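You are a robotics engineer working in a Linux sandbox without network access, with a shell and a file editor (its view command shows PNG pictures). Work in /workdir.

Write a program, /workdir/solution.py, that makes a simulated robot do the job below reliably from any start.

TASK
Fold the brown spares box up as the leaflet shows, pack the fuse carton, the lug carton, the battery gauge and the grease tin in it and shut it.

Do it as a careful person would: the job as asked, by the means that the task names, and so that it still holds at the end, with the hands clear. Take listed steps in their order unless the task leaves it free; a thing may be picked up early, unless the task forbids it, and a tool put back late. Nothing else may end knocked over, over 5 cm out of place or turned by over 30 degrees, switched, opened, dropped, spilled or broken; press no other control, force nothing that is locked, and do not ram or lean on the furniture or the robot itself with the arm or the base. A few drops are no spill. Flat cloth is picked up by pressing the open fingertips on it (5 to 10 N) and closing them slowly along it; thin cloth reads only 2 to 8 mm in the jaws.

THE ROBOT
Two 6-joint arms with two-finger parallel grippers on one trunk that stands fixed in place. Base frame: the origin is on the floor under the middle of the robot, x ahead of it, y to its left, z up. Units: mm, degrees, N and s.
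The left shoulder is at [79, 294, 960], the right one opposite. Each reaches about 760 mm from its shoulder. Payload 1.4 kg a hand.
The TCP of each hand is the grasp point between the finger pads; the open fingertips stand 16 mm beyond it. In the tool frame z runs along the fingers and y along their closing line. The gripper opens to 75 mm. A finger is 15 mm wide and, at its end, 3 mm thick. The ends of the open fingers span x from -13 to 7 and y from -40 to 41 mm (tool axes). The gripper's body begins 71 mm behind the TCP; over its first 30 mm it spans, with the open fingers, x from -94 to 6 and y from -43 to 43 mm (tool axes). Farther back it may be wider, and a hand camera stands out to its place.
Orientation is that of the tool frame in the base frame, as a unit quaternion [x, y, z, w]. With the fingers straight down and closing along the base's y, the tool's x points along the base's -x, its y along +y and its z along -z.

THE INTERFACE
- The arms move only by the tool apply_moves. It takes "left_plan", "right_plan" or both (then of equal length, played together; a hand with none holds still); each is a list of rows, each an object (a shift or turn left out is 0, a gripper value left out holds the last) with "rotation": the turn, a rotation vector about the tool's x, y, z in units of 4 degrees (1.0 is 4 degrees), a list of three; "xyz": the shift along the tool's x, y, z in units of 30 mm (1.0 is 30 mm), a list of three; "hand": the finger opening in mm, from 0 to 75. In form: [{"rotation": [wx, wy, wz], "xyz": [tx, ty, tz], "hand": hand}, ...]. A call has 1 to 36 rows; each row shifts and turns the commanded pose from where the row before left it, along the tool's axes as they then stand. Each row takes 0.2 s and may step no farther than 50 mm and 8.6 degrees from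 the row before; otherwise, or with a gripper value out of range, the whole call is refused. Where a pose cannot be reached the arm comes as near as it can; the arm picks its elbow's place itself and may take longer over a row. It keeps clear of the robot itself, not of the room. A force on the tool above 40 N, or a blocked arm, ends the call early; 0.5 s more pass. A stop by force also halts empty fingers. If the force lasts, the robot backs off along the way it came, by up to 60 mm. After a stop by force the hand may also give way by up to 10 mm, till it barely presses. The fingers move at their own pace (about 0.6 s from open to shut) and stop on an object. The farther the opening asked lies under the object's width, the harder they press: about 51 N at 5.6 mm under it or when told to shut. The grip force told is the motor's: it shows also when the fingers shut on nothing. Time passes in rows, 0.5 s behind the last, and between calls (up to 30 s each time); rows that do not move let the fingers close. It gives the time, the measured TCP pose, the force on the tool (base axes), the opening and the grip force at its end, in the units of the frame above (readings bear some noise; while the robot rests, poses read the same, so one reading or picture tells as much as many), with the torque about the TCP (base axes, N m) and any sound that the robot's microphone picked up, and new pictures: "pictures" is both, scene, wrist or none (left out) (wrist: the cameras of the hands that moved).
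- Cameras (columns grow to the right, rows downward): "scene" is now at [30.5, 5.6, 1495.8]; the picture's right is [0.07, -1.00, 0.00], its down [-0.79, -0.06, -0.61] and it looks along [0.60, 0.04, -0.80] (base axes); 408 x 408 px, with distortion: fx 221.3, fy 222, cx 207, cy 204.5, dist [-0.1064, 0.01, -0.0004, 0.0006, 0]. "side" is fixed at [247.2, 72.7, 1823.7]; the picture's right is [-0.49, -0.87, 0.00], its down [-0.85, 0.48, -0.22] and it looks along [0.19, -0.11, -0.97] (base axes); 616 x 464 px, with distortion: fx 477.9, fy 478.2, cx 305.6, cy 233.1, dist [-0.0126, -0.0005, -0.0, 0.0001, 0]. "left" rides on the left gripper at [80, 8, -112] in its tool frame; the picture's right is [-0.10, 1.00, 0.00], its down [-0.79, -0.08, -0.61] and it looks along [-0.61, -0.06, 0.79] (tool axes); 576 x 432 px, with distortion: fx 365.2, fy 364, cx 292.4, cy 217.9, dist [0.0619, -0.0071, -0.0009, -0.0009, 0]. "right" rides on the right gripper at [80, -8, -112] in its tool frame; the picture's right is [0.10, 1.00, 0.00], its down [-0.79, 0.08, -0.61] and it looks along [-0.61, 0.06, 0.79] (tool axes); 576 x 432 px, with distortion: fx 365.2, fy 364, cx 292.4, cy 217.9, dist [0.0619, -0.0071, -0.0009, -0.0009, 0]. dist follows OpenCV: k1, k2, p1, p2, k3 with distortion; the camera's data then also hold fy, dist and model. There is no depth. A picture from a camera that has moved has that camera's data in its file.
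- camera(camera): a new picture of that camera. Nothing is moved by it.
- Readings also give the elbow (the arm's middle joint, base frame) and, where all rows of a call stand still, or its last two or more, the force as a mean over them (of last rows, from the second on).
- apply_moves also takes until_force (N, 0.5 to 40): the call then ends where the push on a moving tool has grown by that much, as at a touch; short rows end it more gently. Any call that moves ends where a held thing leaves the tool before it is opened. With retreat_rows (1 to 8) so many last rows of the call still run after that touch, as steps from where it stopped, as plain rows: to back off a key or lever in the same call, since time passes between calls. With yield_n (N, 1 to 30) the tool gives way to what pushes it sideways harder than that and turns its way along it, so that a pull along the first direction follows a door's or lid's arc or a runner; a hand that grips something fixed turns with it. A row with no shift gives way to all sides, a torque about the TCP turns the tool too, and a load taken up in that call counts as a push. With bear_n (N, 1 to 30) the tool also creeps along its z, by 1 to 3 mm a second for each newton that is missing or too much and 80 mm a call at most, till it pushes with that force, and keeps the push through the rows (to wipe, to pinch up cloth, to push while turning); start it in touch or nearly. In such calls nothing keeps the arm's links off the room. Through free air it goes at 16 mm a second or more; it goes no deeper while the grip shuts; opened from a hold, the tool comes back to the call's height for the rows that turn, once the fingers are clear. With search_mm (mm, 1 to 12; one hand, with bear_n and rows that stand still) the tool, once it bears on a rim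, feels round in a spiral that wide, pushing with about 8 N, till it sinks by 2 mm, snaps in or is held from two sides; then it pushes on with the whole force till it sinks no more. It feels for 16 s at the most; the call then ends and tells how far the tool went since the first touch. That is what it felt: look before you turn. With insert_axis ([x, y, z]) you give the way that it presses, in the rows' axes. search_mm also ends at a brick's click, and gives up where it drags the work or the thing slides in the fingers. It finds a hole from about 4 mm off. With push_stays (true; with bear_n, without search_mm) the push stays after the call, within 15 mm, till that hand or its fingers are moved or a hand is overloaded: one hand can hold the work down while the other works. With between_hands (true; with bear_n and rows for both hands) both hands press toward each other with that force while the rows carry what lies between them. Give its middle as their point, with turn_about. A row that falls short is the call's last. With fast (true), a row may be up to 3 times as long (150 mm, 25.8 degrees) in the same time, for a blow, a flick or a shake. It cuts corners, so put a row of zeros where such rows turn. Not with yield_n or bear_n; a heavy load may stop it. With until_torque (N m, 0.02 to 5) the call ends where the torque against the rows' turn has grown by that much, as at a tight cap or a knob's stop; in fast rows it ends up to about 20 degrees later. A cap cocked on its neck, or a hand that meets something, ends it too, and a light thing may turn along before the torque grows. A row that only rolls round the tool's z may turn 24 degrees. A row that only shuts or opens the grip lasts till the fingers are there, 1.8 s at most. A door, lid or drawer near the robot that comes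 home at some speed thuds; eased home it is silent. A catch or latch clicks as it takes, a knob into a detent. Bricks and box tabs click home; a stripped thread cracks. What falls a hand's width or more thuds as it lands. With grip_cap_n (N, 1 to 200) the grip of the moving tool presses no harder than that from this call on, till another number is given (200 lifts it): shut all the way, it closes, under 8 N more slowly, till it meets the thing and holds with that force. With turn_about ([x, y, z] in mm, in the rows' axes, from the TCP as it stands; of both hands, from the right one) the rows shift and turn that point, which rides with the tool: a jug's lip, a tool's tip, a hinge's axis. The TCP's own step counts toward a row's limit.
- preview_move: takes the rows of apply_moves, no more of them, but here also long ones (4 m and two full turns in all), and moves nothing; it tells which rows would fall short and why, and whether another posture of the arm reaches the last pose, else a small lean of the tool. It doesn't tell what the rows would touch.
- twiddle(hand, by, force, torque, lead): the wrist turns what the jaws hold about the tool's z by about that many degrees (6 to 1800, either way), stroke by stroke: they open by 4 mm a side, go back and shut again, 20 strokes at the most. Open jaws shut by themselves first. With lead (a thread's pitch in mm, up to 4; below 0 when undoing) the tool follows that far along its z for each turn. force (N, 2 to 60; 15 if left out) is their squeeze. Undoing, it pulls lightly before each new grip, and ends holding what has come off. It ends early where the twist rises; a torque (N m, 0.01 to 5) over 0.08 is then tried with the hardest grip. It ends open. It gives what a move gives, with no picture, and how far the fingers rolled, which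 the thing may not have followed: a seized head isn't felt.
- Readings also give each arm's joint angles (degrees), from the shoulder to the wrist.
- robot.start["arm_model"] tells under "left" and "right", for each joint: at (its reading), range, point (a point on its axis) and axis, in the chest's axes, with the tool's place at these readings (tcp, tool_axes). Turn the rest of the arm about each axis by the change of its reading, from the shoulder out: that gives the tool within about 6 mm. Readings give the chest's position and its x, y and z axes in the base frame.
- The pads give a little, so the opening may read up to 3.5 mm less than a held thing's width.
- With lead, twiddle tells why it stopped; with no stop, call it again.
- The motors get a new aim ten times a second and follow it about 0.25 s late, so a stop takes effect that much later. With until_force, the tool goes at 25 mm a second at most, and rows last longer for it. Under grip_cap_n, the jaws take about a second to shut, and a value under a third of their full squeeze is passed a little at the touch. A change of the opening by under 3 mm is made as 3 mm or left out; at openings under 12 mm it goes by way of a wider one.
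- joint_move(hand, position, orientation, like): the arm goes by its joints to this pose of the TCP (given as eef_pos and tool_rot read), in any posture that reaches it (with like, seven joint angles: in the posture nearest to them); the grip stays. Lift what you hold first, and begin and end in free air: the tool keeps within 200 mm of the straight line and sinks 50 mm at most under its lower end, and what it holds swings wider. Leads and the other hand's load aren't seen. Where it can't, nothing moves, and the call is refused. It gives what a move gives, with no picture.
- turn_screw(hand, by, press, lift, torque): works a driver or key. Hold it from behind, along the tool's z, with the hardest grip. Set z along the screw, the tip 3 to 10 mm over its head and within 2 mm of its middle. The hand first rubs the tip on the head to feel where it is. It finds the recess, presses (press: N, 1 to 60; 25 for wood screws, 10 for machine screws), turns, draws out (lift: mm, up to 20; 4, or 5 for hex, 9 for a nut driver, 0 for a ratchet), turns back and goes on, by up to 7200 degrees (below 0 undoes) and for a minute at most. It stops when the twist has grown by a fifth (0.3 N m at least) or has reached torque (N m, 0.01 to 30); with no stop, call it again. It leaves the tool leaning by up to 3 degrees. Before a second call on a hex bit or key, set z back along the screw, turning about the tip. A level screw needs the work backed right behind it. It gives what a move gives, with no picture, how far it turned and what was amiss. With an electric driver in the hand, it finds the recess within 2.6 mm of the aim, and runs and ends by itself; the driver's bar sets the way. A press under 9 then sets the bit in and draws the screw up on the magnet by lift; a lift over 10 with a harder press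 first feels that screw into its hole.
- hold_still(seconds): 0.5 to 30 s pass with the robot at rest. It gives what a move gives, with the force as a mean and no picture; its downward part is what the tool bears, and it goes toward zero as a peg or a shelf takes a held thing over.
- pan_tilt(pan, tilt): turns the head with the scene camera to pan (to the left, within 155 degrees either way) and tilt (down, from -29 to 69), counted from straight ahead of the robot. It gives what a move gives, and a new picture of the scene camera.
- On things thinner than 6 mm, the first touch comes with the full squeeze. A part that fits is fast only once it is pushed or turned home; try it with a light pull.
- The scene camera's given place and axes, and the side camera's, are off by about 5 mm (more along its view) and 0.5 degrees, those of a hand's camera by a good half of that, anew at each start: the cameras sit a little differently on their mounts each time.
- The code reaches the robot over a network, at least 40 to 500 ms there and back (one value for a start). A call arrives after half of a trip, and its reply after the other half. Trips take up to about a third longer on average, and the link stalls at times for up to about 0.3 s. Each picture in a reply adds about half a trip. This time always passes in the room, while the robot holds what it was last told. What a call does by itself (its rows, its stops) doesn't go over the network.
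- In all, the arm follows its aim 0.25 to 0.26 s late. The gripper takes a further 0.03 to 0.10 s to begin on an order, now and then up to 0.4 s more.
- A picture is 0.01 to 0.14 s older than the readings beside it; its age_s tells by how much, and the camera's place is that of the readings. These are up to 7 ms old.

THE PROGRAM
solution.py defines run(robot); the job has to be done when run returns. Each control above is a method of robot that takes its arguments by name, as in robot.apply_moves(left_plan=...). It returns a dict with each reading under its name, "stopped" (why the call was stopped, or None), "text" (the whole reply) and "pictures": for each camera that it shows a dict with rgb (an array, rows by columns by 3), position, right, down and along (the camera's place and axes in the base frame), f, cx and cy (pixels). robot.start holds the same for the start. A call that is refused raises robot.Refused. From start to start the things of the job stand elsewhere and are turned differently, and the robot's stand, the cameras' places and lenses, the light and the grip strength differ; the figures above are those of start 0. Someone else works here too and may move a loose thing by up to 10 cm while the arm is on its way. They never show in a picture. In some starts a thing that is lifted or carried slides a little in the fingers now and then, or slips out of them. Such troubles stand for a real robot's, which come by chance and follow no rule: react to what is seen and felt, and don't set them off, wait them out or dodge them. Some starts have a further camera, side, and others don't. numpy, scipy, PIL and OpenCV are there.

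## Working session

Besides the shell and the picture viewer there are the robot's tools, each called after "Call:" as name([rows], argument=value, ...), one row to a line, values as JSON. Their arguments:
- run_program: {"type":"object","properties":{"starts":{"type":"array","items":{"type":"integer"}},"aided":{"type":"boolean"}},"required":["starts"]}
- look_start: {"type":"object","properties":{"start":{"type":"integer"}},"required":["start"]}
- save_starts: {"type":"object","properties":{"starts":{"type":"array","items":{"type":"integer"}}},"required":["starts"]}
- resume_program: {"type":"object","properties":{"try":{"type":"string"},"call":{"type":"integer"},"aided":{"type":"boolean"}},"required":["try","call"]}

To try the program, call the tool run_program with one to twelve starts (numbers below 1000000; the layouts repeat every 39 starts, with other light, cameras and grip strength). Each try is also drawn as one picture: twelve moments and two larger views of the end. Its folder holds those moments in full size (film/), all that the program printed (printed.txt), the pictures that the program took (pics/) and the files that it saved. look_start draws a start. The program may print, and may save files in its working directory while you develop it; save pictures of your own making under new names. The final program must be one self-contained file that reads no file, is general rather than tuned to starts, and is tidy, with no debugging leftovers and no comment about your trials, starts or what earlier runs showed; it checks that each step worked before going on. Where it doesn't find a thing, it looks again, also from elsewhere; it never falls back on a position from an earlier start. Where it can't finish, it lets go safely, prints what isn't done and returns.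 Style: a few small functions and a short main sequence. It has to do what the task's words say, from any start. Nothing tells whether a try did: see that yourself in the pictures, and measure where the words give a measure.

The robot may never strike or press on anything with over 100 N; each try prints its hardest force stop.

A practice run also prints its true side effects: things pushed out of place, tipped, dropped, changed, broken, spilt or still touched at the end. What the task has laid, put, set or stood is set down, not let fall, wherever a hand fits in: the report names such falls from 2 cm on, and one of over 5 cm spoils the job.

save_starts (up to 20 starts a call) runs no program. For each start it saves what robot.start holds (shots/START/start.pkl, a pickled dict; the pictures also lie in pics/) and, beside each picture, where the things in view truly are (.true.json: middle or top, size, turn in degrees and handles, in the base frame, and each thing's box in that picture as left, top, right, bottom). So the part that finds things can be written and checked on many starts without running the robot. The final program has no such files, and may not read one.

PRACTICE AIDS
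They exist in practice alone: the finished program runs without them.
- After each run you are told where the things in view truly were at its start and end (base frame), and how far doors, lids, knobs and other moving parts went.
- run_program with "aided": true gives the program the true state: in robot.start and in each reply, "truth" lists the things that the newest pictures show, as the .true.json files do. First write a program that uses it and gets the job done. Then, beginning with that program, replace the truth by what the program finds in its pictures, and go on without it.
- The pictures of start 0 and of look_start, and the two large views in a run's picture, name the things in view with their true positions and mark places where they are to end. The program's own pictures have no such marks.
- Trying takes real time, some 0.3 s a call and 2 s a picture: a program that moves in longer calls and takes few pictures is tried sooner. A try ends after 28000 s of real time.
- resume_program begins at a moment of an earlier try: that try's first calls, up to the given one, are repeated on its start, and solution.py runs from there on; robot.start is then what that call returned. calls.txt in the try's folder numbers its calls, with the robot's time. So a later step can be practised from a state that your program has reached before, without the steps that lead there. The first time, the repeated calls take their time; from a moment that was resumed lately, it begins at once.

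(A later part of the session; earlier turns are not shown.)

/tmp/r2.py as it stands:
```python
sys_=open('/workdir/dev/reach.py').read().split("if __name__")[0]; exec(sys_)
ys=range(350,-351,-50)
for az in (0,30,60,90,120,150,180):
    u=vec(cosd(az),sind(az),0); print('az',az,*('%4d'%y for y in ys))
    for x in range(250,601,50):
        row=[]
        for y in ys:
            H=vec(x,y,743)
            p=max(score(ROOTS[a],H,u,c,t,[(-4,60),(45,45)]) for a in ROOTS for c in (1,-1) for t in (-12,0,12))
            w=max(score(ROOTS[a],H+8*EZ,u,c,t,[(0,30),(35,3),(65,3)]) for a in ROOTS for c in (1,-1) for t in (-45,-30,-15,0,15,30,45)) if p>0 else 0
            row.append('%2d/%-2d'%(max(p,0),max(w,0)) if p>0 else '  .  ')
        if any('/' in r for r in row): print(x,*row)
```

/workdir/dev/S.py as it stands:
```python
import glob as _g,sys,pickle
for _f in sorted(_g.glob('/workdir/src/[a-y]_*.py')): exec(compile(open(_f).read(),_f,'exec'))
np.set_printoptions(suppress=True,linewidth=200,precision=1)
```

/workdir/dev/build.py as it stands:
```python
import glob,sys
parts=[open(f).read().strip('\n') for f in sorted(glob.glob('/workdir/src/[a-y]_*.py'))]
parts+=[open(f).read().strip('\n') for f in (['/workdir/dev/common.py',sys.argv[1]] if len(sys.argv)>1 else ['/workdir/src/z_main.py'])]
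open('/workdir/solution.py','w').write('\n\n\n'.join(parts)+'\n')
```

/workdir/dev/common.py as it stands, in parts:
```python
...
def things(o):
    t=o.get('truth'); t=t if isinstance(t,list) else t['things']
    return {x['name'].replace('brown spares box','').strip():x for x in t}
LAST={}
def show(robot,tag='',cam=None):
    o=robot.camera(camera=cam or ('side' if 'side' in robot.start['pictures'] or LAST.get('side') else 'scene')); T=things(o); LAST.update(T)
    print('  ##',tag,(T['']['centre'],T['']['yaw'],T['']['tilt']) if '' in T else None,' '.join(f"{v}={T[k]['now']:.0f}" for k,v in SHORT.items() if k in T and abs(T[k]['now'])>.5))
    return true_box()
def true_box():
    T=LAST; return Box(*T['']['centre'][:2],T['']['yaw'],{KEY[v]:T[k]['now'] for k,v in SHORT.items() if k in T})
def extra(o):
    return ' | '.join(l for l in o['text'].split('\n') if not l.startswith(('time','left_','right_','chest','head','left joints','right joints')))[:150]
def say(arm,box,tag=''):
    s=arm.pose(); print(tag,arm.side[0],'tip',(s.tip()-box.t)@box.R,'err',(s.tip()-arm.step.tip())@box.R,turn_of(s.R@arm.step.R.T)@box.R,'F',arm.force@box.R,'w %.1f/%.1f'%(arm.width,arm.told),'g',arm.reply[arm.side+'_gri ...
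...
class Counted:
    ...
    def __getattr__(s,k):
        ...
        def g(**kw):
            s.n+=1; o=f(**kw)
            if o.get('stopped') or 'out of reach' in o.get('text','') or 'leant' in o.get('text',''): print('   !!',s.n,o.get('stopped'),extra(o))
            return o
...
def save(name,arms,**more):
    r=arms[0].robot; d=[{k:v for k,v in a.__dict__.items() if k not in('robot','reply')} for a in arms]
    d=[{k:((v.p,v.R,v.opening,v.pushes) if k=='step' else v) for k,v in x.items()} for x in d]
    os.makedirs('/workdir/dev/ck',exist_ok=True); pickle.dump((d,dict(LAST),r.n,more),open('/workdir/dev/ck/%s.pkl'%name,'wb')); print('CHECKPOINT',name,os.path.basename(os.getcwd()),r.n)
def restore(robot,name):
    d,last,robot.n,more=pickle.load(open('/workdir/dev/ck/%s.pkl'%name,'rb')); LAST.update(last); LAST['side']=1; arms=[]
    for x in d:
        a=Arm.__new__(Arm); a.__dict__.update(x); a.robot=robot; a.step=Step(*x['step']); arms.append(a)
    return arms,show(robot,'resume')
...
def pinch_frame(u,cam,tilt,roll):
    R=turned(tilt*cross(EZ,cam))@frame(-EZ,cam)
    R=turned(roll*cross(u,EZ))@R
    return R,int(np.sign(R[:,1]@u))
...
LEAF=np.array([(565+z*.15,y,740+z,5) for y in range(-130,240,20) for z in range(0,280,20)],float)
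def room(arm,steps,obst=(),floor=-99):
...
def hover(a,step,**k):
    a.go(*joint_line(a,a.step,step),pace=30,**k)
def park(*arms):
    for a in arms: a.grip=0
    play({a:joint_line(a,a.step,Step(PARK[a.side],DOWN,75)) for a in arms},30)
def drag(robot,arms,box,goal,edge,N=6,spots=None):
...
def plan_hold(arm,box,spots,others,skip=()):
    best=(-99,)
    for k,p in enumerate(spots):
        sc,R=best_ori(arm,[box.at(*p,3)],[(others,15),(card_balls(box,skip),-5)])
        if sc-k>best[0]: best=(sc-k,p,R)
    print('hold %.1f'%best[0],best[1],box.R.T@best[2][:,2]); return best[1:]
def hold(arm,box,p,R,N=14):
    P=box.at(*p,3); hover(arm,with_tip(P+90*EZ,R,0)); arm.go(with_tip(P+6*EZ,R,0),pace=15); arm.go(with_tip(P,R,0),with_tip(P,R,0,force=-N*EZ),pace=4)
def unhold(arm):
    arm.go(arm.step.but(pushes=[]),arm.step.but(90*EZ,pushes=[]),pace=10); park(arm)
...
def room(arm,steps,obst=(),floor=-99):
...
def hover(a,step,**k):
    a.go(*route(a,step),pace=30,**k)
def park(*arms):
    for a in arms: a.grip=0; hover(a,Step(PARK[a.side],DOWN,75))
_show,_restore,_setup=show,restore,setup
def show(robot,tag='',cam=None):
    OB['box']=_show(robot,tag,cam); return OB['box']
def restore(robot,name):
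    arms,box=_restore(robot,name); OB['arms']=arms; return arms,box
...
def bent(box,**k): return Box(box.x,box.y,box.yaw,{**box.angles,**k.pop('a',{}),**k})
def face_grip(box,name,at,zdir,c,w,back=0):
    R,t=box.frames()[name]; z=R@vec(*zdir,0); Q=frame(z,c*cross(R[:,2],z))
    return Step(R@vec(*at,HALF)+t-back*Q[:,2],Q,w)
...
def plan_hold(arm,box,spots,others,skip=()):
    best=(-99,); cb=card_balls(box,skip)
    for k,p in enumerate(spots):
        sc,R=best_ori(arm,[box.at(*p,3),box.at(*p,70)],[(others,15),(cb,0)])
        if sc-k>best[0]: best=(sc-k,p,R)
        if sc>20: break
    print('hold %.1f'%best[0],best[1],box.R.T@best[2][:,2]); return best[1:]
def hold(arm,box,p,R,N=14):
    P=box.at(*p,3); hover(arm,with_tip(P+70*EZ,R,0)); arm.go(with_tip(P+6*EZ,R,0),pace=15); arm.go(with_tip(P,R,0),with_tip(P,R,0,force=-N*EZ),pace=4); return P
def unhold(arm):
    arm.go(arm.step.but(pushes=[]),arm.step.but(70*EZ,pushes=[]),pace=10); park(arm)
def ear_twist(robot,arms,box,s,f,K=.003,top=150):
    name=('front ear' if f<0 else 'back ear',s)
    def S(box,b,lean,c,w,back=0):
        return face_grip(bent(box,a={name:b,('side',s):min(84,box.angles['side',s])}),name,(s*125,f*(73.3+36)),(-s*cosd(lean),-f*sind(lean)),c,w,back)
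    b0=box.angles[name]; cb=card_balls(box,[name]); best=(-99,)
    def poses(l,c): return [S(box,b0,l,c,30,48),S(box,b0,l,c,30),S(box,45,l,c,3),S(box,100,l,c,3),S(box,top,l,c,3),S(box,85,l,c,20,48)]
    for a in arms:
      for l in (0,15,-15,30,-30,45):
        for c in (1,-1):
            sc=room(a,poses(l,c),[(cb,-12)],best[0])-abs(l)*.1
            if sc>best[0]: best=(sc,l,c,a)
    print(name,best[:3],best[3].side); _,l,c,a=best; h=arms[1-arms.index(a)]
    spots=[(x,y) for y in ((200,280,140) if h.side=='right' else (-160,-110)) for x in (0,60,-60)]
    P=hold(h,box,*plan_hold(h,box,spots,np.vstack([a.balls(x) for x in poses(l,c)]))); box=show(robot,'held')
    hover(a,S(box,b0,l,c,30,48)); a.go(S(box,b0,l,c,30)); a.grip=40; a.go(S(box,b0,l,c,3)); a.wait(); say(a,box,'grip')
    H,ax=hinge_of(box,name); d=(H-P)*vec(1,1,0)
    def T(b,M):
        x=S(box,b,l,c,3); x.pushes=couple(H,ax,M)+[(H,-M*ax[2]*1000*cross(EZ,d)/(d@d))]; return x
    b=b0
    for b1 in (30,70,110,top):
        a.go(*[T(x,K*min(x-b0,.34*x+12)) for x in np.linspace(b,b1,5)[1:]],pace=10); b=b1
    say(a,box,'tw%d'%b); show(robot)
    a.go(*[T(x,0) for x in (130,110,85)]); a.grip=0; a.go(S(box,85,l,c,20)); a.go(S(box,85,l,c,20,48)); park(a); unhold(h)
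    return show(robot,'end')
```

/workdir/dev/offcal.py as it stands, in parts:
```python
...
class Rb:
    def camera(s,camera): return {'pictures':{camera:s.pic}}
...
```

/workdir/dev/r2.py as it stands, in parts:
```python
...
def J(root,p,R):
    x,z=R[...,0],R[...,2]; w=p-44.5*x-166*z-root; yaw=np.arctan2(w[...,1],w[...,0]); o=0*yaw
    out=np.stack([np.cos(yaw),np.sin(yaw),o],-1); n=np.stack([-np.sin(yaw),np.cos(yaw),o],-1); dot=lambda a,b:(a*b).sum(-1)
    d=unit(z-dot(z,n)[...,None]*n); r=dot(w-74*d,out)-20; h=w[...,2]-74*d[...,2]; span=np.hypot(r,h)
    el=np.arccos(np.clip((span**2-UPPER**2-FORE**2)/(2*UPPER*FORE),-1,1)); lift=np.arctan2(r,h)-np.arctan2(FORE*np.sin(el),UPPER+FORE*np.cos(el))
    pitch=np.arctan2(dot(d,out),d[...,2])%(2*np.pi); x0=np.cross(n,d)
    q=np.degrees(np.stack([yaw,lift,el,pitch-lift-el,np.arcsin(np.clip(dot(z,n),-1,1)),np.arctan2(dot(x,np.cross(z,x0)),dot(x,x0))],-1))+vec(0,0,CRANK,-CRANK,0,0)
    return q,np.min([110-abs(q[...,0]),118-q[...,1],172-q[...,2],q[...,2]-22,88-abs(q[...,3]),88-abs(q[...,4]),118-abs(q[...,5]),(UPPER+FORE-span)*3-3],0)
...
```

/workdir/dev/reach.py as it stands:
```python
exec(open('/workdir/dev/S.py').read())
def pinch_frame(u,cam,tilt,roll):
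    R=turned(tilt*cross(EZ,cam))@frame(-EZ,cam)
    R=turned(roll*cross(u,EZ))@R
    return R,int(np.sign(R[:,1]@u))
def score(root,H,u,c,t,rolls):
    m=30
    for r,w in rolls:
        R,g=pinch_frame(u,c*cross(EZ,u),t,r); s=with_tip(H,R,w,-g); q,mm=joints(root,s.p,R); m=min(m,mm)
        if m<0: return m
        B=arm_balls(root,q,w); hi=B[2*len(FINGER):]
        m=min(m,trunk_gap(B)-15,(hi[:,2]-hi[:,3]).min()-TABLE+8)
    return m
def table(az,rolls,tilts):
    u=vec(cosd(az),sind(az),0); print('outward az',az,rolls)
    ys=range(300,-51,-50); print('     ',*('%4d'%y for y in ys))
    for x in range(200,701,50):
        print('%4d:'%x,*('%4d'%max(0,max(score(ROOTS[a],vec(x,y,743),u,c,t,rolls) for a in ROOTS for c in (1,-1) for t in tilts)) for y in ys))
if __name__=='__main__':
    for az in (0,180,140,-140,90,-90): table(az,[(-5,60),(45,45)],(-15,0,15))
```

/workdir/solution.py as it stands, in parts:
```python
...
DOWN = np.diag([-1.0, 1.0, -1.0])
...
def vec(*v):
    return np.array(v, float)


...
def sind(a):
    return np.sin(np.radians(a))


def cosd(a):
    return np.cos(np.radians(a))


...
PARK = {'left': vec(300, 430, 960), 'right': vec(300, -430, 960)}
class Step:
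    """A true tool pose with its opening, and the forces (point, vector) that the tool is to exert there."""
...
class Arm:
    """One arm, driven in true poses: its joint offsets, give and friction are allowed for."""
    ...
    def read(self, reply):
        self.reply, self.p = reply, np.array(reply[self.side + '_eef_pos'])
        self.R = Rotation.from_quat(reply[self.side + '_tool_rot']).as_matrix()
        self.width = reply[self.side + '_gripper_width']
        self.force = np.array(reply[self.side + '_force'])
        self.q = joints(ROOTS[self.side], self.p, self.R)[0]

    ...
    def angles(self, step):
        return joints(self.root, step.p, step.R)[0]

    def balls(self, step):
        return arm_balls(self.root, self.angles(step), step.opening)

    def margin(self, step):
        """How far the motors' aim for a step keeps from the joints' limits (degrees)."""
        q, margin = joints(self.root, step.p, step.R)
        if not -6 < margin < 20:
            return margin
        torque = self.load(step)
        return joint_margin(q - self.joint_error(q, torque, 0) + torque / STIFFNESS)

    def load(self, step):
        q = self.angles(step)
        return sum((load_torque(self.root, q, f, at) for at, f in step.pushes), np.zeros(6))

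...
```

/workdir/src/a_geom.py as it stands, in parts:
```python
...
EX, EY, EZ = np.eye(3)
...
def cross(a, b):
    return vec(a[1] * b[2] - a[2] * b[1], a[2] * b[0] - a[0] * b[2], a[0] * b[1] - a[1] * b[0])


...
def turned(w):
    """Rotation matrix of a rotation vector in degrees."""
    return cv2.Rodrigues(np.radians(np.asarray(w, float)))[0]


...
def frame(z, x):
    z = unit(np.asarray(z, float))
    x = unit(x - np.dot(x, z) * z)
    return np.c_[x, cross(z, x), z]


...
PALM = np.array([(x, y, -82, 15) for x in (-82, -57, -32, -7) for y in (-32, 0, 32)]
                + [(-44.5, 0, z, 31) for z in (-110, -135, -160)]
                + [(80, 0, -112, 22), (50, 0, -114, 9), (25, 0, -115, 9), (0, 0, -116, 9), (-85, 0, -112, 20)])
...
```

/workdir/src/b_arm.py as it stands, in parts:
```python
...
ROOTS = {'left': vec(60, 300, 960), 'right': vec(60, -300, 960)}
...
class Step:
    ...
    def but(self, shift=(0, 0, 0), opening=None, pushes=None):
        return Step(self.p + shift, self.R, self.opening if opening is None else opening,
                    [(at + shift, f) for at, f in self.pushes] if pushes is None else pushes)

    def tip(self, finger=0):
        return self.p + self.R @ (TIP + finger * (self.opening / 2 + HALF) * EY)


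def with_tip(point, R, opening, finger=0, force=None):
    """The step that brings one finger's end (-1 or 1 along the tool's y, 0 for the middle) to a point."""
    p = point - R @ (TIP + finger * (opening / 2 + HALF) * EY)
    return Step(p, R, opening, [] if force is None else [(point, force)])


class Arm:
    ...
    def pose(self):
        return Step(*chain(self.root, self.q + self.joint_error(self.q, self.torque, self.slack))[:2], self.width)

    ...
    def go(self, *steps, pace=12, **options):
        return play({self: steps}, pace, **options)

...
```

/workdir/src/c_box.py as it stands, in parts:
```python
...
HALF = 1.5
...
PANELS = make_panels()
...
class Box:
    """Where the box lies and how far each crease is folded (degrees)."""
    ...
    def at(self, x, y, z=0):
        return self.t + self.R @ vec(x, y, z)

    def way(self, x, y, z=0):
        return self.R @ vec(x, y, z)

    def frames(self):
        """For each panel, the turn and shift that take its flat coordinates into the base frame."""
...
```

```bash
cd /workdir
python3 - <<'E'
s=open('src/c_box.py').read()
s+='''
    def gap(self, balls, skip=()):
        """How far balls (x, y, z, radius) keep from the card."""
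        found = np.inf
        for name, (R, t) in self.frames().items():
            if name not in skip:
                outline, flat = PANELS[name][3], (balls[..., :3] - t) @ R
                far = np.linalg.norm(flat - flat.clip(outline.min(0), outline.max(0)), axis=-1)
                found = np.minimum(found, (far - balls[..., 3]).min(-1) - HALF)
        return found
'''
open('src/c_box.py','w').write(s)
s=open('dev/common.py').read()
s=s.replace("(s*125,f*(73.3+36))","(s*136,f*(73.3+36))")
s=s.replace("sc=room(a,poses(l,c),[(cb,-12)],best[0])-abs(l)*.1","P=poses(l,c); sc=min(room(a,P,[],best[0]),min(bent(box,a={('side',s):84}).gap(a.balls(x),[name]) for x in P)*3+5)-abs(l)*.1")
s=s.replace("S(box,b0,l,c,30,48)","S(box,b0,l,c,30,36)").replace("S(box,85,l,c,20,48)","S(box,85,l,c,20,36)")
s=s.replace("""    for a in arms: a.grip=0; hover(a,Step(PARK[a.side],DOWN,75))
_show""","""    for a in arms: a.grip=0; hover(a,Step(PARK[a.side],DOWN,75)); resync(a)
def resync(a):
    if abs(a.q-a.wish).max()>1.5:
        print('   resync',a.side,a.q-a.wish); a.read(a.robot.joint_move(hand=a.side,position=a.sent[0].tolist(),orientation=Rotation.from_matrix(a.sent[1]).as_quat().tolist())); print('   ->',a.q-a.wish)
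_show""")
s=s.replace("print('   !!',s.n,o.get('stopped'),extra(o))","print('   !!',s.n,o.get('stopped'),extra(o,400))").replace("def extra(o):","def extra(o,n=150):").replace("'right joints')))[:150]","'right joints','stops so far')))[:n]")
open('dev/common.py','w').write(s)
E
cat > dev/t8.py <<'E'
def trial(robot):
    arms,box=restore(robot,'dr3')
    for f in (-1,1): box=ear_twist(robot,arms,box,-1,f)
    box=drag(robot,arms,box,Box(410,0,180,box.angles),180,spots=[(x,y) for x in (-50,0,50) for y in (-160,-150,150,200,250)])
    save('ears',arms)
E
cd dev; python3 build.py t8.py; cat > /tmp/o.py <<'E'
exec(open('/workdir/solution.py').read())
d,last,n,more=pickle.load(open('/workdir/dev/ck/dr3.pkl','rb')); LAST.update(last); arms=[]
for x in d:
    a=Arm.__new__(Arm); a.__dict__.update(x); a.step=Step(*x['step']); arms.append(a); print(a.offset,a.root)
box=true_box(); s=-1;f=1; name=('back ear',-1)
def S(box,b,lean,c,w,back=0):
    return face_grip(bent(box,a={name:b,('side',s):min(84,box.angles['side',s])}),name,(s*136,f*(73.3+36)),(-s*cosd(lean),-f*sind(lean)),c,w,back)
for a in arms:
  for l in (0,15,-15,30,-30):
    for c in (1,-1):
        P=[S(box,-14,l,c,30,36),S(box,-14,l,c,30),S(box,45,l,c,3),S(box,100,l,c,3),S(box,150,l,c,3),S(box,85,l,c,20,36)]
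        print(a.side,l,c,vec(*[a.margin(x) for x in P]),vec(*[box.gap(a.balls(x),[name]) for x in P]),min(gap(a.balls(x),LEAF) for x in P).round())
E
python3 /tmp/o.py
```

```text
[ 0.3 -1.  -0.3 -4.6  0.4 -2.5] [ 42.3 298.8 961.4]
[-0.6 -0.7 -0.5 -0.3  1.5  0.4] [  62.8 -301.7  959.1]
left 0 1 [-139.1 -115.5 -138.3 -157.4 -158.7 -176.6] [ 6.9  1.5 20.2 20.8 18.8 52.4] 66.0
left 0 -1 [-350.7 -329.8 -125.6  -29.3  -37.   -12.8] [38.8 10.  19.9 25.7  7.1 32.6] 46.0
left 15 1 [-313.2 -269.2 -127.1    1.4    7.7  -30.4] [38.  10.6 19.5 17.7  5.6 43.6] 57.0
left 15 -1 [-514.  -474.5 -130.7  -26.4  -36.5   -8.3] [37.1 11.7 21.  24.6  7.9 38.2] 78.0
left -15 1 [ -22.   -22.9 -161.2 -308.9 -317.9 -319.5] [29.2 16.3 15.8 17.5 18.3 39.5] 41.0
left -15 -1 [-177.2 -176.1 -133.4  -95.   -91.1 -146.5] [15.   9.6 19.3 22.1 20.3 50.9] 41.0
left 30 1 [-481.4 -420.2 -128.7   45.8   49.6   36.5] [32.4 10.2 19.9 21.7  6.1 44.1] 71.0
left 30 -1 [-661.1 -605.1 -148.2  -25.4  -37.8   -8.1] [24.5  9.3 23.2 16.9  6.7 41.7] 101.0
left -30 1 [ -22.5  -24.2 -195.5 -445.5 -458.8 -453.2] [21.6 -2.  -7.2 22.9 11.7 28. ] 24.0
left -30 -1 [  -2.1  -19.6 -155.1 -253.9 -256.9 -295.6] [25.1 21.2 20.2 18.9 17.9 43.4] 51.0
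right 0 1 [18.1 25.3 23.9 24.4 25.9 16.9] [36.5 20.  13.2 11.8  2.7 33.7] 25.0
right 0 -1 [ 21.   20.8 -45.  -13.9  23.9 -31.5] [35.6 23.2 24.6 25.7  7.1 32.6] 13.0
right 15 1 [24.6 31.2 49.6 43.6 22.6 42.1] [41.7 22.8 19.1 17.7  5.6 39.2] 24.0
right 15 -1 [ 27.2  25.9 -44.5  -9.5  18.6 -27.3] [40.8 23.2 24.8 24.6  7.9 38.2] 25.0
right -15 1 [  8.3  16.4 -32.5  -3.8  26.7 -65.1] [29.2 16.3  7.9  7.3 -2.1 33.6] -15.0
right -15 -1 [ 14.6  15.5 -46.4 -19.8  26.2 -36.5] [30.2 22.8 24.5 22.5  5.  26.7] 11.0
right 30 1 [27.7 34.8 63.8 61.2 15.8 64.5] [46.3 23.5 23.  21.7  6.1 44.1] 13.0
right 30 -1 [ 28.8  30.8 -45.2  -6.9  10.3 -24.6] [45.5 24.1 22.9 16.9  6.7 41.7] 48.0
right -30 1 [ -12.5    3.3 -176.3 -116.4   24.9 -218. ] [20.9 -2.  -4.   8.1 -3.2 26.4] -17.0
right -30 -1 [  3.1   8.6 -48.4 -27.1  25.8 -42. ] [25.1 23.3 19.7 17.4  2.6 25.8] -10.0
```

```bash
cd /workdir; cat >> dev/common.py <<'E'
def chain_pt(box,name,at,**ang):
    R,t=bent(box,**ang).frames()[name]; return R@vec(*at)+t
def front_lift(robot,arms,box,T=5):
    u=box.way(0,-1); best=(-99,)
    def S(th,c,tilt,x,force=1):
        R,g=pinch_frame(u,c*cross(EZ,u),tilt,-8); r=min(th*.5,10+th*.2)
        E=chain_pt(box,'inner',(x,-178,0),front=th,top=r,inner=r); w=np.interp(th,(30,80),(70,40))
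        s=with_tip(E+1.5*u-np.interp(th,(0,25,60),(0,0,10))*EZ,R,w,g); s.g=g
        M=.013*min(th,.34*th+12); s.pushes=[(s.tip(g),-T*u+max(0,(M*10-T*sind(th+r))/max(.3,cosd(th+r)))*EZ)] if force else []; return s
    for a in arms:
        for c in (1,-1):
            for t in (0,12,-12):
                sc=room(a,[S(th,c,t,0) for th in (0,40,85)],[],best[0])-abs(t)*.1
                if sc>best[0]: best=(sc,a,c,t)
    sc,a,c,t=best; h=arms[1-arms.index(a)]; print('lift',sc,a.side,c,t)
    P=hold(h,box,*plan_hold(h,box,[(0,0),(0,15),(30,0),(-30,0)],np.vstack([a.balls(S(th,c,t,0)) for th in (0,40,85)]))); box=show(robot,'held')
    s0=S(0,c,t,0,0); g=s0.g; hover(a,s0.but(8*u+50*EZ)); a.go(s0.but(8*u+5*EZ)); x=s0.but(8*u); a.go(x,x.but(pushes=[(x.tip(g),-3*EZ)]),pace=5)
    a.go(s0.but(pushes=[(s0.tip(g),-2*EZ-(T+2)*u)]),pace=3); say(a,box,'edge'); show(robot)
    t0=0
    for t1 in (25,55,85):
        a.go(*[S(th,c,t,0) for th in np.linspace(t0,t1,6)[1:]],pace=10); t0=t1; say(a,box,'th%d'%t1); show(robot)
    x=S(40,c,t,0,0); a.go(S(60,c,t,0,0),x.but(15*u),x.but(15*u+70*EZ)); park(a); unhold(h)
    return show(robot,'end')
E
cat >> dev/t8.py <<'E'
    box=front_lift(robot,arms,box); save('lift',arms)
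E
cd dev; python3 build.py t8.py
```

```text
(no output)
```

Call:
resume_program(try="028_start1", call=244, aided=true)

```text
start 1: the program ran to its end; ended at 709 s after 69 calls; force stops 1, the hardest at 40 N; side effects: none; picture: runs/029_start1/film.png
truly, at the start (base frame, mm): brown spares box middle [319.0, 90.0, 741.0], turned 176.0 degrees; fuse carton middle [310.0, 347.0, 749.0], turned -131.0 degrees; brown spares box inside top [319.0, 88.0, 743.0], turned 176.0 degrees; lug carton middle [359.0, 444.0, 750.0], turned -39.0 degrees; battery gauge middle [385.0, -407.0, 750.0], turned -174.0 degrees; grease tin middle [508.0, -290.0, 749.0], turned -113.0 degrees; brown spares box lid middle [305.0, -106.0, 741.0], turned to 0.0 degrees (shut 90.0, open 0.0); brown spares box lid flap middle [298.0, -196.0, 741.0], turned to 0.0 degrees (shut 90.0, open 0.0); brown spares box left lid wing middle [414.0, -117.0, 741.0], turned to 0.0 degrees (shut 90.0, open 0.0); brown spares box back wall middle [311.0, -10.0, 741.0], turned to -0.0 degrees (shut 90.0, open 0.0); brown spares box right lid wing middle [194.0, -101.0, 741.0], turned to 0.0 degrees (shut 90.0, open 0.0); brown spares box front wall middle [326.0, 191.0, 741.0], turned to -0.0 degrees (shut 90.0, open 0.0); brown spares box wall top middle [328.0, 218.0, 741.0], turned to -0.0 degrees (shut 90.0, open 0.0); brown spares box right front ear middle [206.0, 201.0, 741.0], turned to -0.0 degrees (shut 90.0, open 0.0); brown spares box inner wall middle [330.0, 245.0, 741.0], turned to 0.0 degrees (shut 90.0, open 0.0); brown spares box left back ear middle [432.0, -18.0, 741.0], turned to 0.0 degrees (shut 90.0, open 0.0)
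truly, at the end (base frame, mm): brown spares box middle [405.0, 8.0, 742.0], turned 179.0 degrees; fuse carton middle [310.0, 347.0, 749.0], turned -131.0 degrees; brown spares box inside top [405.0, 6.0, 743.0], turned 179.0 degrees; lug carton middle [359.0, 444.0, 750.0], turned -39.0 degrees; battery gauge middle [385.0, -407.0, 750.0], turned -174.0 degrees; grease tin middle [508.0, -290.0, 749.0], turned -113.0 degrees; brown spares box lid flap middle [402.0, -280.0, 742.0], turned to 0.4 degrees (shut 90.0, open 0.0); brown spares box right lid wing middle [293.0, -191.0, 742.0], turned to 0.5 degrees (shut 90.0, open 0.0); brown spares box lid middle [403.0, -189.0, 742.0], turned to -0.0 degrees (shut 90.0, open 0.0); brown spares box inner wall middle [406.0, 163.0, 742.0], turned to 0.5 degrees (shut 90.0, open 0.0); brown spares box wall top middle [406.0, 136.0, 742.0], turned to 0.3 degrees (shut 90.0, open 0.0); brown spares box left lid wing middle [513.0, -193.0, 742.0], turned to 0.4 degrees (shut 90.0, open 0.0); brown spares box right front ear middle [335.0, 86.0, 769.0], turned to 81.0 degrees (shut 90.0, open 0.0); brown spares box front wall middle [406.0, 108.0, 742.0], turned to 0.0 degrees (shut 90.0, open 0.0); brown spares box right back ear middle [331.0, -69.0, 769.0], turned to 80.8 degrees (shut 90.0, open 0.0); brown spares box back wall middle [404.0, -93.0, 742.0], turned to 0.0 degrees (shut 90.0, open 0.0)
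truly, parts that move: brown spares box lid turns from 90 (shut) to 0 (open) degrees: 0 at the start, -0.1 to 1.7 on the way, -0 at the end; brown spares box lid flap turns from 90 (shut) to 0 (open) degrees: 0 at the start, 0 to 0.5 on the way, 0.4 at the end; brown spares box left lid wing turns from 90 (shut) to 0 (open) degrees: 0 at the start, 0 to 0.4 on the way, 0.4 at the end; brown spares box back wall turns from 90 (shut) to 0 (open) degrees: -0 at the start, -1.1 to 1.7 on the way, 0 at the end; brown spares box right lid wing turns from 90 (shut) to 0 (open) degrees: 0 at the start, 0 to 0.5 on the way, 0.5 at the end; brown spares box front wall turns from 90 (shut) to 0 (open) degrees: -0 at the start, -0.1 to 1.3 on the way, 0 at the end; brown spares box wall top turns from 90 (shut) to 0 (open) degrees: -0 at the start, -0.3 to 0.3 on the way, 0.3 at the end; brown spares box right front ear turns from 90 (shut) to 0 (open) degrees: -0 at the start, -14 to 150.9 on the way, 81 at the end
```

```bash
cd /workdir; dev/p 300
```

```text
  ## resume ([361.0, 5.0, 742.0], 178.0, 0) rfe=81 rbe=81
('front ear', -1) (np.float64(12.760533945102509), 0, -1) left
hold 25.0 (0, 200) [ 0.  0. -1.]
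  ## held ([361.0, 5.0, 742.0], 178.0, 0) rfe=81 rbe=81 lbe=-14 rs=83 ls=84
grip l tip [-108.2 -107.7   19.8] err [ 0.3  3.4 -4. ] [ 0.4  0.  -0.1] F [ 1.9 -1.4  0.2] w 2.0/0.0 g 53.3 
tw150 l tip [-56.7 -54.1  27.2] err [ 22.9 -14.5   0.3] [ -2.1  -3.  -11.6] F [-1.4 -2.5  2.1] w 3.4/0.0 g 53.4 
  ##  ([346.0, 5.0, 743.0], -177.0, 1) lfe=128 ls=79 bw=1
  ## end ([346.0, 5.0, 742.0], -178.0, 0) rfe=81 rbe=81
('back ear', -1) (np.float64(8.382270420285892), 0, 1) right
hold 25.0 (0, -160) [ 0.  0. -1.]
  ## held ([346.0, 5.0, 742.0], -178.0, 0) rfe=81 lfe=73 rbe=81 rs=83 ls=76
grip r tip [-111.6  111.4   19.1] err [-0.1  0.3 -2.9] [ 0.2  0.1 -0.3] F [-0.5  1.  -0.9] w 2.0/0.0 g 53.3 
tw150 r tip [-73.5  42.8  28.5] err [ 9.6  3.3 -0.5] [-0.6 -1.1  6.4] F [-2.9 -1.1  0.9] w 2.6/0.0 g 52.6 
  ##  ([342.0, 5.0, 743.0], -179.0, 1) fw=1 rfe=81 lfe=73 rbe=81 lbe=140 ls=75 bw=-1
   !! 281 None right hand out of reach, approached as far as the arm can: row 3 (row 3: joint 4 at its end (1 is at the shoulder); short by 7.0 mm and 0.0 degrees)
  ## end ([342.0, 5.0, 742.0], -179.0, 0) rfe=81 lfe=73
drag 375.0 25.0 25.0 [ -50. -160.    3.] [-50. 150.   3.]
   !! 288 stopped in row 9 (left hand): the force on the tool passed its limit at 40 N (the readings are from after the stop); the commanded pose is now the measured one stopped in row 9 (left hand): the force on the tool passed its limit at 40 N (the readings are from after the stop); the commanded
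dragged l tip [ -48.9 -163.2    1.2] err [ 1.1 -3.2 -1.8] [-0.7  0.1 -0.1] F [ 5.  -1.3  4.7] w 0.0/0.0 g 0.0 
dragged r tip [-50.  152.9   0.5] err [ 0.   2.9 -2.5] [1.  0.1 0.2] F [5.6 0.5 4.8] w 0.0/0.0 g 40.9 
  ## dragged ([402.0, 5.0, 742.0], 179.0, 0) rfe=81 rbe=81
CHECKPOINT ears 029_start1 293
lift 25.0 left 1 0
hold -0.6 (0, 15) [ 0.  -0.5 -0.9]
  ## held ([404.0, 7.0, 741.0], 179.0, 0) rfe=81 lfe=72 rbe=81 lbe=79 rs=83 ls=74
edge l tip [   0.4 -140.5    6.8] err [0.4 2.8 1.7] [ 1.3 -0.2  0.3] F [ 3.2 -8.2 -0.1] w 72.8/71.8 g 3.9 
  ##  ([404.0, 7.0, 741.0], 179.0, 0) fw=1 rfe=81 lfe=72 rbe=81 lbe=79 rs=83 ls=74
th25 l tip [ -5.4 -98.   69.6] err [-5.4 24.   3.9] [ 4.   1.3 -0.1] F [ 0.3 -0.1 -1.3] w 72.1/71.8 g 0.0 
  ##  ([404.0, 7.0, 741.0], 179.0, 0) rfe=81 lfe=72 rbe=81 lbe=79 rs=83 ls=74
th55 l tip [ -3.3 -45.6  94.1] err [-3.3 28.8  4.7] [ 5.   1.4 -0.4] F [ 2.3 -1.7  0.1] w 55.1/55.0 g 0.0 
  ##  ([404.0, 7.0, 741.0], 179.0, 0) rfe=81 lfe=72 rbe=81 lbe=79 rs=83 ls=74
th85 l tip [-3.6  6.9 93.5] err [-3.6 31.1 13.1] [ 6.1  1.4 -0.1] F [ 2.7 -2.9  0.4] w 41.0/40.6 g 0.1 
  ##  ([404.0, 7.0, 741.0], 179.0, 0) rfe=81 lfe=72 rbe=81 lbe=79 rs=83 ls=74
  ## end ([405.0, 8.0, 742.0], 179.0, 0) rfe=81 rbe=81
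CHECKPOINT lift 029_start1 313
```

```bash
cd /workdir
cat > dev/t9.py <<'E'
def trial(robot):
    arms,box=restore(robot,'ears'); a,h=arms; u=box.way(0,-1)
    R=frame(box.way(0,-.6,-.8),box.way(0,1,0)); P=hold(h,box,(0,15),R,15); box=show(robot,'held')
    for lean,T,w,x in ((8,6,70,0),(4,6,70,0),(15,6,70,0),(8,10,70,0),(8,6,70,52),(-13,6,0,0),(-25,6,0,0)):
        R,g=pinch_frame(u,cross(EZ,u),0,-lean if w else lean); box=true_box()
        s0=with_tip(box.at(x,-179.5-(2.7 if x else 0)),R,w,g if w else 0); tip=s0.tip(g if w else 0)
        hover(a,s0.but(8*u+50*EZ)); a.go(s0.but(8*u+5*EZ)); y=s0.but(8*u); a.go(y,y.but(pushes=[(tip,-3*EZ)]),pace=3)
        a.go(s0.but(pushes=[(tip,-2*EZ-T*u)]),pace=3); out=[]
        for z in (0,2,4,7,11,17):
            if z: a.go(s0.but(z*EZ,pushes=[(tip,z*.1*EZ-T*u)]),pace=4)
            LAST.update(things(robot.camera(camera='left'))); LAST.update(things(robot.camera(camera='side'))); p=(a.pose().tip(g if w else 0)-box.t)@box.R; A=true_box().angles
            out.append('%d:(%.1f %.1f) %.1f/%.1f'%(z,p[1],p[2],A['front'],A['top']+A['inner']))
            if p[1]>-170: break
        print(lean,T,w,x,*out); a.go(a.pose().but(5*EZ+10*u),s0.but(8*u+50*EZ))
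E
cd dev; python3 build.py t9.py
```

```text
(no output)
```

Call:
resume_program(try="029_start1", call=293, aided=true)

```text
start 1: the program ran to its end; ended at 785 s after 132 calls; force stops 1, the hardest at 40 N; side effects: spares is still touched; picture: runs/030_start1/film.png
truly, at the start (base frame, mm): brown spares box middle [319.0, 90.0, 741.0], turned 176.0 degrees; fuse carton middle [310.0, 347.0, 749.0], turned -131.0 degrees; brown spares box inside top [319.0, 88.0, 743.0], turned 176.0 degrees; lug carton middle [359.0, 444.0, 750.0], turned -39.0 degrees; battery gauge middle [385.0, -407.0, 750.0], turned -174.0 degrees; grease tin middle [508.0, -290.0, 749.0], turned -113.0 degrees; brown spares box lid middle [305.0, -106.0, 741.0], turned to 0.0 degrees (shut 90.0, open 0.0); brown spares box lid flap middle [298.0, -196.0, 741.0], turned to 0.0 degrees (shut 90.0, open 0.0); brown spares box left lid wing middle [414.0, -117.0, 741.0], turned to 0.0 degrees (shut 90.0, open 0.0); brown spares box back wall middle [311.0, -10.0, 741.0], turned to -0.0 degrees (shut 90.0, open 0.0); brown spares box right lid wing middle [194.0, -101.0, 741.0], turned to 0.0 degrees (shut 90.0, open 0.0); brown spares box front wall middle [326.0, 191.0, 741.0], turned to -0.0 degrees (shut 90.0, open 0.0); brown spares box wall top middle [328.0, 218.0, 741.0], turned to -0.0 degrees (shut 90.0, open 0.0); brown spares box right front ear middle [206.0, 201.0, 741.0], turned to -0.0 degrees (shut 90.0, open 0.0); brown spares box inner wall middle [330.0, 245.0, 741.0], turned to 0.0 degrees (shut 90.0, open 0.0); brown spares box left back ear middle [432.0, -18.0, 741.0], turned to 0.0 degrees (shut 90.0, open 0.0)
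truly, at the end (base frame, mm): brown spares box middle [403.0, 4.0, 741.0], turned 179.0 degrees; fuse carton middle [310.0, 347.0, 749.0], turned -131.0 degrees; brown spares box inside top [403.0, 2.0, 743.0], turned 179.0 degrees; lug carton middle [359.0, 444.0, 750.0], turned -39.0 degrees; battery gauge middle [385.0, -407.0, 750.0], turned -174.0 degrees; grease tin middle [508.0, -290.0, 749.0], turned -113.0 degrees; brown spares box inner wall middle [406.0, 159.0, 742.0], turned to 0.4 degrees (shut 90.0, open 0.0); brown spares box back wall middle [401.0, -97.0, 741.0], turned to 0.1 degrees (shut 90.0, open 0.0); brown spares box right back ear middle [328.0, -72.0, 768.0], turned to 80.8 degrees (shut 90.0, open 0.0); brown spares box wall top middle [406.0, 132.0, 742.0], turned to 0.2 degrees (shut 90.0, open 0.0); brown spares box right side middle [303.0, 6.0, 765.0], turned to 82.9 degrees (shut 90.0, open 0.0); brown spares box left back ear middle [479.0, -77.0, 772.0], turned to 78.0 degrees (shut 90.0, open 0.0); brown spares box left side middle [506.0, 1.0, 765.0], turned to 73.8 degrees (shut 90.0, open 0.0); brown spares box front wall middle [405.0, 104.0, 741.0], turned to -0.0 degrees (shut 90.0, open 0.0); brown spares box right front ear middle [334.0, 83.0, 769.0], turned to 81.0 degrees (shut 90.0, open 0.0); brown spares box left front ear middle [481.0, 84.0, 772.0], turned to 72.4 degrees (shut 90.0, open 0.0)
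truly, parts that move: brown spares box lid turns from 90 (shut) to 0 (open) degrees: 0 at the start, -0.1 to 1.6 on the way, -0.1 at the end; brown spares box lid flap turns from 90 (shut) to 0 (open) degrees: 0 at the start, 0 to 0.5 on the way, 0.5 at the end; brown spares box left lid wing turns from 90 (shut) to 0 (open) degrees: 0 at the start, 0 to 0.4 on the way, 0.4 at the end; brown spares box back wall turns from 90 (shut) to 0 (open) degrees: -0 at the start, -1.1 to 1.7 on the way, 0.1 at the end; brown spares box right lid wing turns from 90 (shut) to 0 (open) degrees: 0 at the start, 0 to 0.5 on the way, 0.5 at the end; brown spares box front wall turns from 90 (shut) to 0 (open) degrees: -0 at the start, -0.1 to 8.4 on the way, -0 at the end; brown spares box wall top turns from 90 (shut) to 0 (open) degrees: -0 at the start, -0.3 to 8.3 on the way, 0.2 at the end; brown spares box right front ear turns from 90 (shut) to 0 (open) degrees: -0 at the start, -0 to 81.2 on the way, 81 at the end
```

```bash
cd /workdir; dev/p 300
```

```text
  ## resume ([402.0, 5.0, 742.0], 179.0, 0) rfe=81 rbe=81
  ## held ([402.0, 5.0, 741.0], 179.0, 0) rfe=81 lfe=72 lbe=78 rs=83 ls=74
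8 6 70 0 0:(-178.5 -0.5) 1.0/0.0 2:(-178.3 1.3) 2.0/0.4 4:(-178.3 2.5) 2.5/1.1 7:(-178.1 7.0) 3.8/3.4 11:(-177.4 11.8) 5.4/5.8 17:(-175.9 19.3) 7.9/9.9
4 6 70 0 0:(-178.1 -0.4) 1.1/1.0 2:(-178.3 0.2) 1.8/1.0 4:(-178.3 3.1) 3.0/1.6 7:(-177.9 7.3) 4.2/3.9 11:(-176.9 12.7) 6.2/6.6 17:(-175.7 19.5) 8.4/10.2
15 6 70 0 0:(-177.9 -1.0) -0.0/0.8 2:(-177.9 0.4) 1.1/0.8 4:(-177.7 3.6) 2.5/1.7 7:(-177.7 8.1) 3.9/4.0 11:(-177.1 12.3) 5.4/5.9 17:(-174.8 21.5) 8.4/11.1
8 10 70 0 0:(-176.9 -1.9) 0.1/0.9 2:(-176.6 1.1) 2.0/0.9 4:(-176.6 2.6) 2.9/1.3 7:(-175.7 8.8) 4.3/5.6 11:(-175.2 13.9) 5.6/9.0 17:(-172.7 23.4) 7.9/15.8
8 6 70 52 0:(-180.7 -0.7) 0.5/0.1 2:(-180.8 2.0) 2.0/0.5 4:(-180.7 3.6) 2.6/1.4 7:(-180.4 7.2) 3.5/3.4 11:(-180.0 11.4) 4.8/5.3 17:(-178.9 19.4) 7.5/9.0
-13 6 0 0 0:(-152.6 5.0) -0.0/0.9
-25 6 0 0 0:(-178.1 -0.2) -0.0/0.8 2:(-154.6 10.5) -0.0/0.6
```

```bash
cd /workdir
cat > dev/r3.py <<'E'
exec(open('/workdir/dev/r2.py').read().split('xs=np')[0])
xs=np.arange(200,700,20); ys=np.arange(-300,301,50); G=np.stack([*np.meshgrid(xs,ys,indexing='ij'),np.full((len(xs),len(ys)),740.)],-1)
def pf(u,cam,tilt,roll):
    R=turned(roll*cross(u,EZ))@turned(tilt*cross(EZ,cam))@frame(-EZ,cam); return R,int(np.sign(R[:,1]@u))
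def score(opts):
    best=np.full(G.shape[:2],-99.)
    for st in opts:
        for root in ROOTS.values():
            ms=[]
            for x in st:
                B=np.vstack([PALM,[(-44.5,0,-166,33)]]); P=x.p+B[:,:3]@x.R.T; W=G[...,None,:]+P
                tg=(np.hypot(np.maximum(W[...,0]-160,0),np.maximum(abs(W[...,2]-875)-25,0))-B[:,3]).min(-1)
                ms.append(np.minimum(np.minimum(J(root,x.p+G,x.R)[1],tg-20),(P[:,2]-B[:,3]).min()))
            best=np.maximum(best,np.min(ms,0))
    return best
def lift(u,tilts):
    for c in (1,-1):
        for t in tilts:
            R,g=pf(u,c*cross(EZ,u),t,-6)
            yield [with_tip(p,R,55,g) for p in (55*u,55*u+35*EZ,35*EZ,20*u+70*EZ)]
def twist(u,tilts,top=150):
    for c in (1,-1):
        for t in tilts:
            yield [with_tip(r*(cosd(p)*u+sind(p)*EZ),pf(u,c*cross(EZ,u),t,p-90)[0],3) for p,r in ((70,55),(70,20),(110,20),(top+4,20),(85,55))]
def show(f):
    for az in range(0,181,30):
        m=score(f(vec(cosd(az),sind(az),0))); print('%3d'%az,*['%3d-%3d'%(xs[m[:,j]>8].min(),xs[m[:,j]>8].max()) if (m[:,j]>8).any() else '   .   ' for j in range(len(ys))])
print('   ',*['%7d'%y for y in ys]); print('lift'); show(lambda u:lift(u,(0,15,-15,30,-30)))
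print('lift45'); show(lambda u:lift(u,(0,15,-15,30,-30,45,-45)))
print('twist'); show(lambda u:twist(u,(0,15,-15,30,-30,45,-45)))
E
python3 dev/r3.py
```

```text
       -300    -250    -200    -150    -100     -50       0      50     100     150     200     250     300
lift
  0 260-520 260-520 260-520 260-540 260-540 260-520 260-480 260-520 260-540 260-540 260-520 260-520 260-520
 30 220-600 220-580 220-560 220-520 220-480 220-520 220-540 220-560 220-560 220-580 220-580 220-580 220-600
 60 220-620 220-620 220-600 220-580 220-540 220-540 220-580 220-600 220-620 220-620 220-620 220-620 220-620
 90 220-660 220-660 220-640 220-620 220-600 220-580 220-560 220-600 220-620 220-640 220-660 220-660 220-660
120 240-640 240-660 240-640 240-640 240-620 240-600 240-580 240-560 240-600 240-620 240-640 240-640 240-640
150 260-620 260-620 260-620 260-620 260-600 260-580 260-560 260-540 260-540 260-560 260-600 260-620 260-620
180 280-580 280-580 280-580 280-580 280-580 280-560 280-540 280-560 280-580 280-580 280-580 280-580 280-580
lift45
  0 260-520 260-520 260-520 260-540 260-540 260-520 260-520 260-520 260-540 260-540 260-520 260-520 260-520
 30 220-600 220-580 220-560 220-520 220-560 220-580 220-600 220-620 220-620 220-620 220-620 220-600 220-600
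 60 220-680 220-660 220-640 220-620 220-600 220-620 220-660 220-660 220-680 220-680 220-680 220-680 220-680
 90 220-680 220-680 220-680 220-680 220-660 220-640 220-640 220-660 220-680 220-680 220-680 220-680 220-680
120 240-680 240-680 240-680 240-680 240-680 240-680 240-660 240-620 240-640 240-660 240-680 240-680 240-680
150 260-640 260-640 260-660 260-660 260-640 260-640 260-620 260-600 260-580 260-580 260-600 260-620 260-640
180 280-580 280-580 280-580 280-580 280-580 280-580 280-560 280-580 280-580 280-580 280-580 280-580 280-580
twist
  0    .       .       .       .       .       .       .       .       .       .       .       .       .   
 30    .       .       .       .       .       .       .       .       .       .       .       .       .   
 60    .       .       .       .       .       .       .       .       .       .       .       .       .   
 90    .       .       .       .       .       .       .       .       .       .       .       .       .   
120    .       .       .       .       .       .       .       .       .       .       .       .       .   
150    .       .       .       .       .       .       .       .       .       .       .       .       .   
180    .       .       .       .       .       .       .       .       .       .       .       .       .   
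```

```bash
cd /workdir; sed -i 's/(P\[:,2\]-B\[:,3\]).min()))/(P[:,2]-B[:,3]).min()+5))/; s/^print(.   .,\*\[.%7d.%y for y in ys\]).*/print("   ",*["%7d"%y for y in ys])/; /^print(.lift45/d' dev/r3.py; echo "print('twist130'); show(lambda u:twist(u,(0,15,-15,30,-30,45,-45),130))" >> dev/r3.py; python3 dev/r3.py
```

```text
       -300    -250    -200    -150    -100     -50       0      50     100     150     200     250     300
twist
  0    .       .       .    400-400    .    400-400 420-420 400-400    .    400-400    .       .       .   
 30 360-420 420-420    .    400-420 400-460 400-480 360-500 360-520 360-520 360-540 360-540 360-480 360-420
 60 320-580 320-580 320-540 320-520 340-360    .    360-540 360-600 340-600 320-600 320-600 320-600 320-580
 90 300-640 300-640 300-620 300-600 300-580 300-540 320-480 380-400    .    360-480 320-540 300-600 300-640
120 360-380 340-460 340-500 320-520 320-540 320-560 320-560 340-520 360-460 360-360    .       .    360-380
150    .       .       .    320-320 320-360 320-380 320-400 320-400 320-380 320-360 320-340    .       .   
180    .       .       .       .       .       .       .       .       .       .       .       .       .   
twist130
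  0 340-420 340-440 340-460 360-480 360-480 360-480 360-460 360-480 360-480 360-480 340-460 340-440 340-420
 30 320-540 320-520 320-480 320-500 320-540 320-560 320-560 320-580 320-580 340-580 340-580 320-560 320-540
 60 280-640 280-640 280-600 280-580 280-540 340-600 340-640 340-660 340-660 320-660 280-660 280-660 280-640
 90 220-680 220-680 220-680 220-680 220-640 260-620 320-560 360-560 320-600 300-640 220-680 220-680 220-680
120 260-600 260-620 260-640 260-640 280-640 280-640 320-640 340-620 360-580 340-500 340-520 280-560 260-600
150 320-400 320-460 320-500 320-500 320-520 320-520 320-520 320-520 320-500 320-480 320-440 320-400 320-400
180 300-300 300-320 300-340 300-360 300-360 300-380 300-380 300-380 300-360 300-360 300-340 300-320 300-300
```

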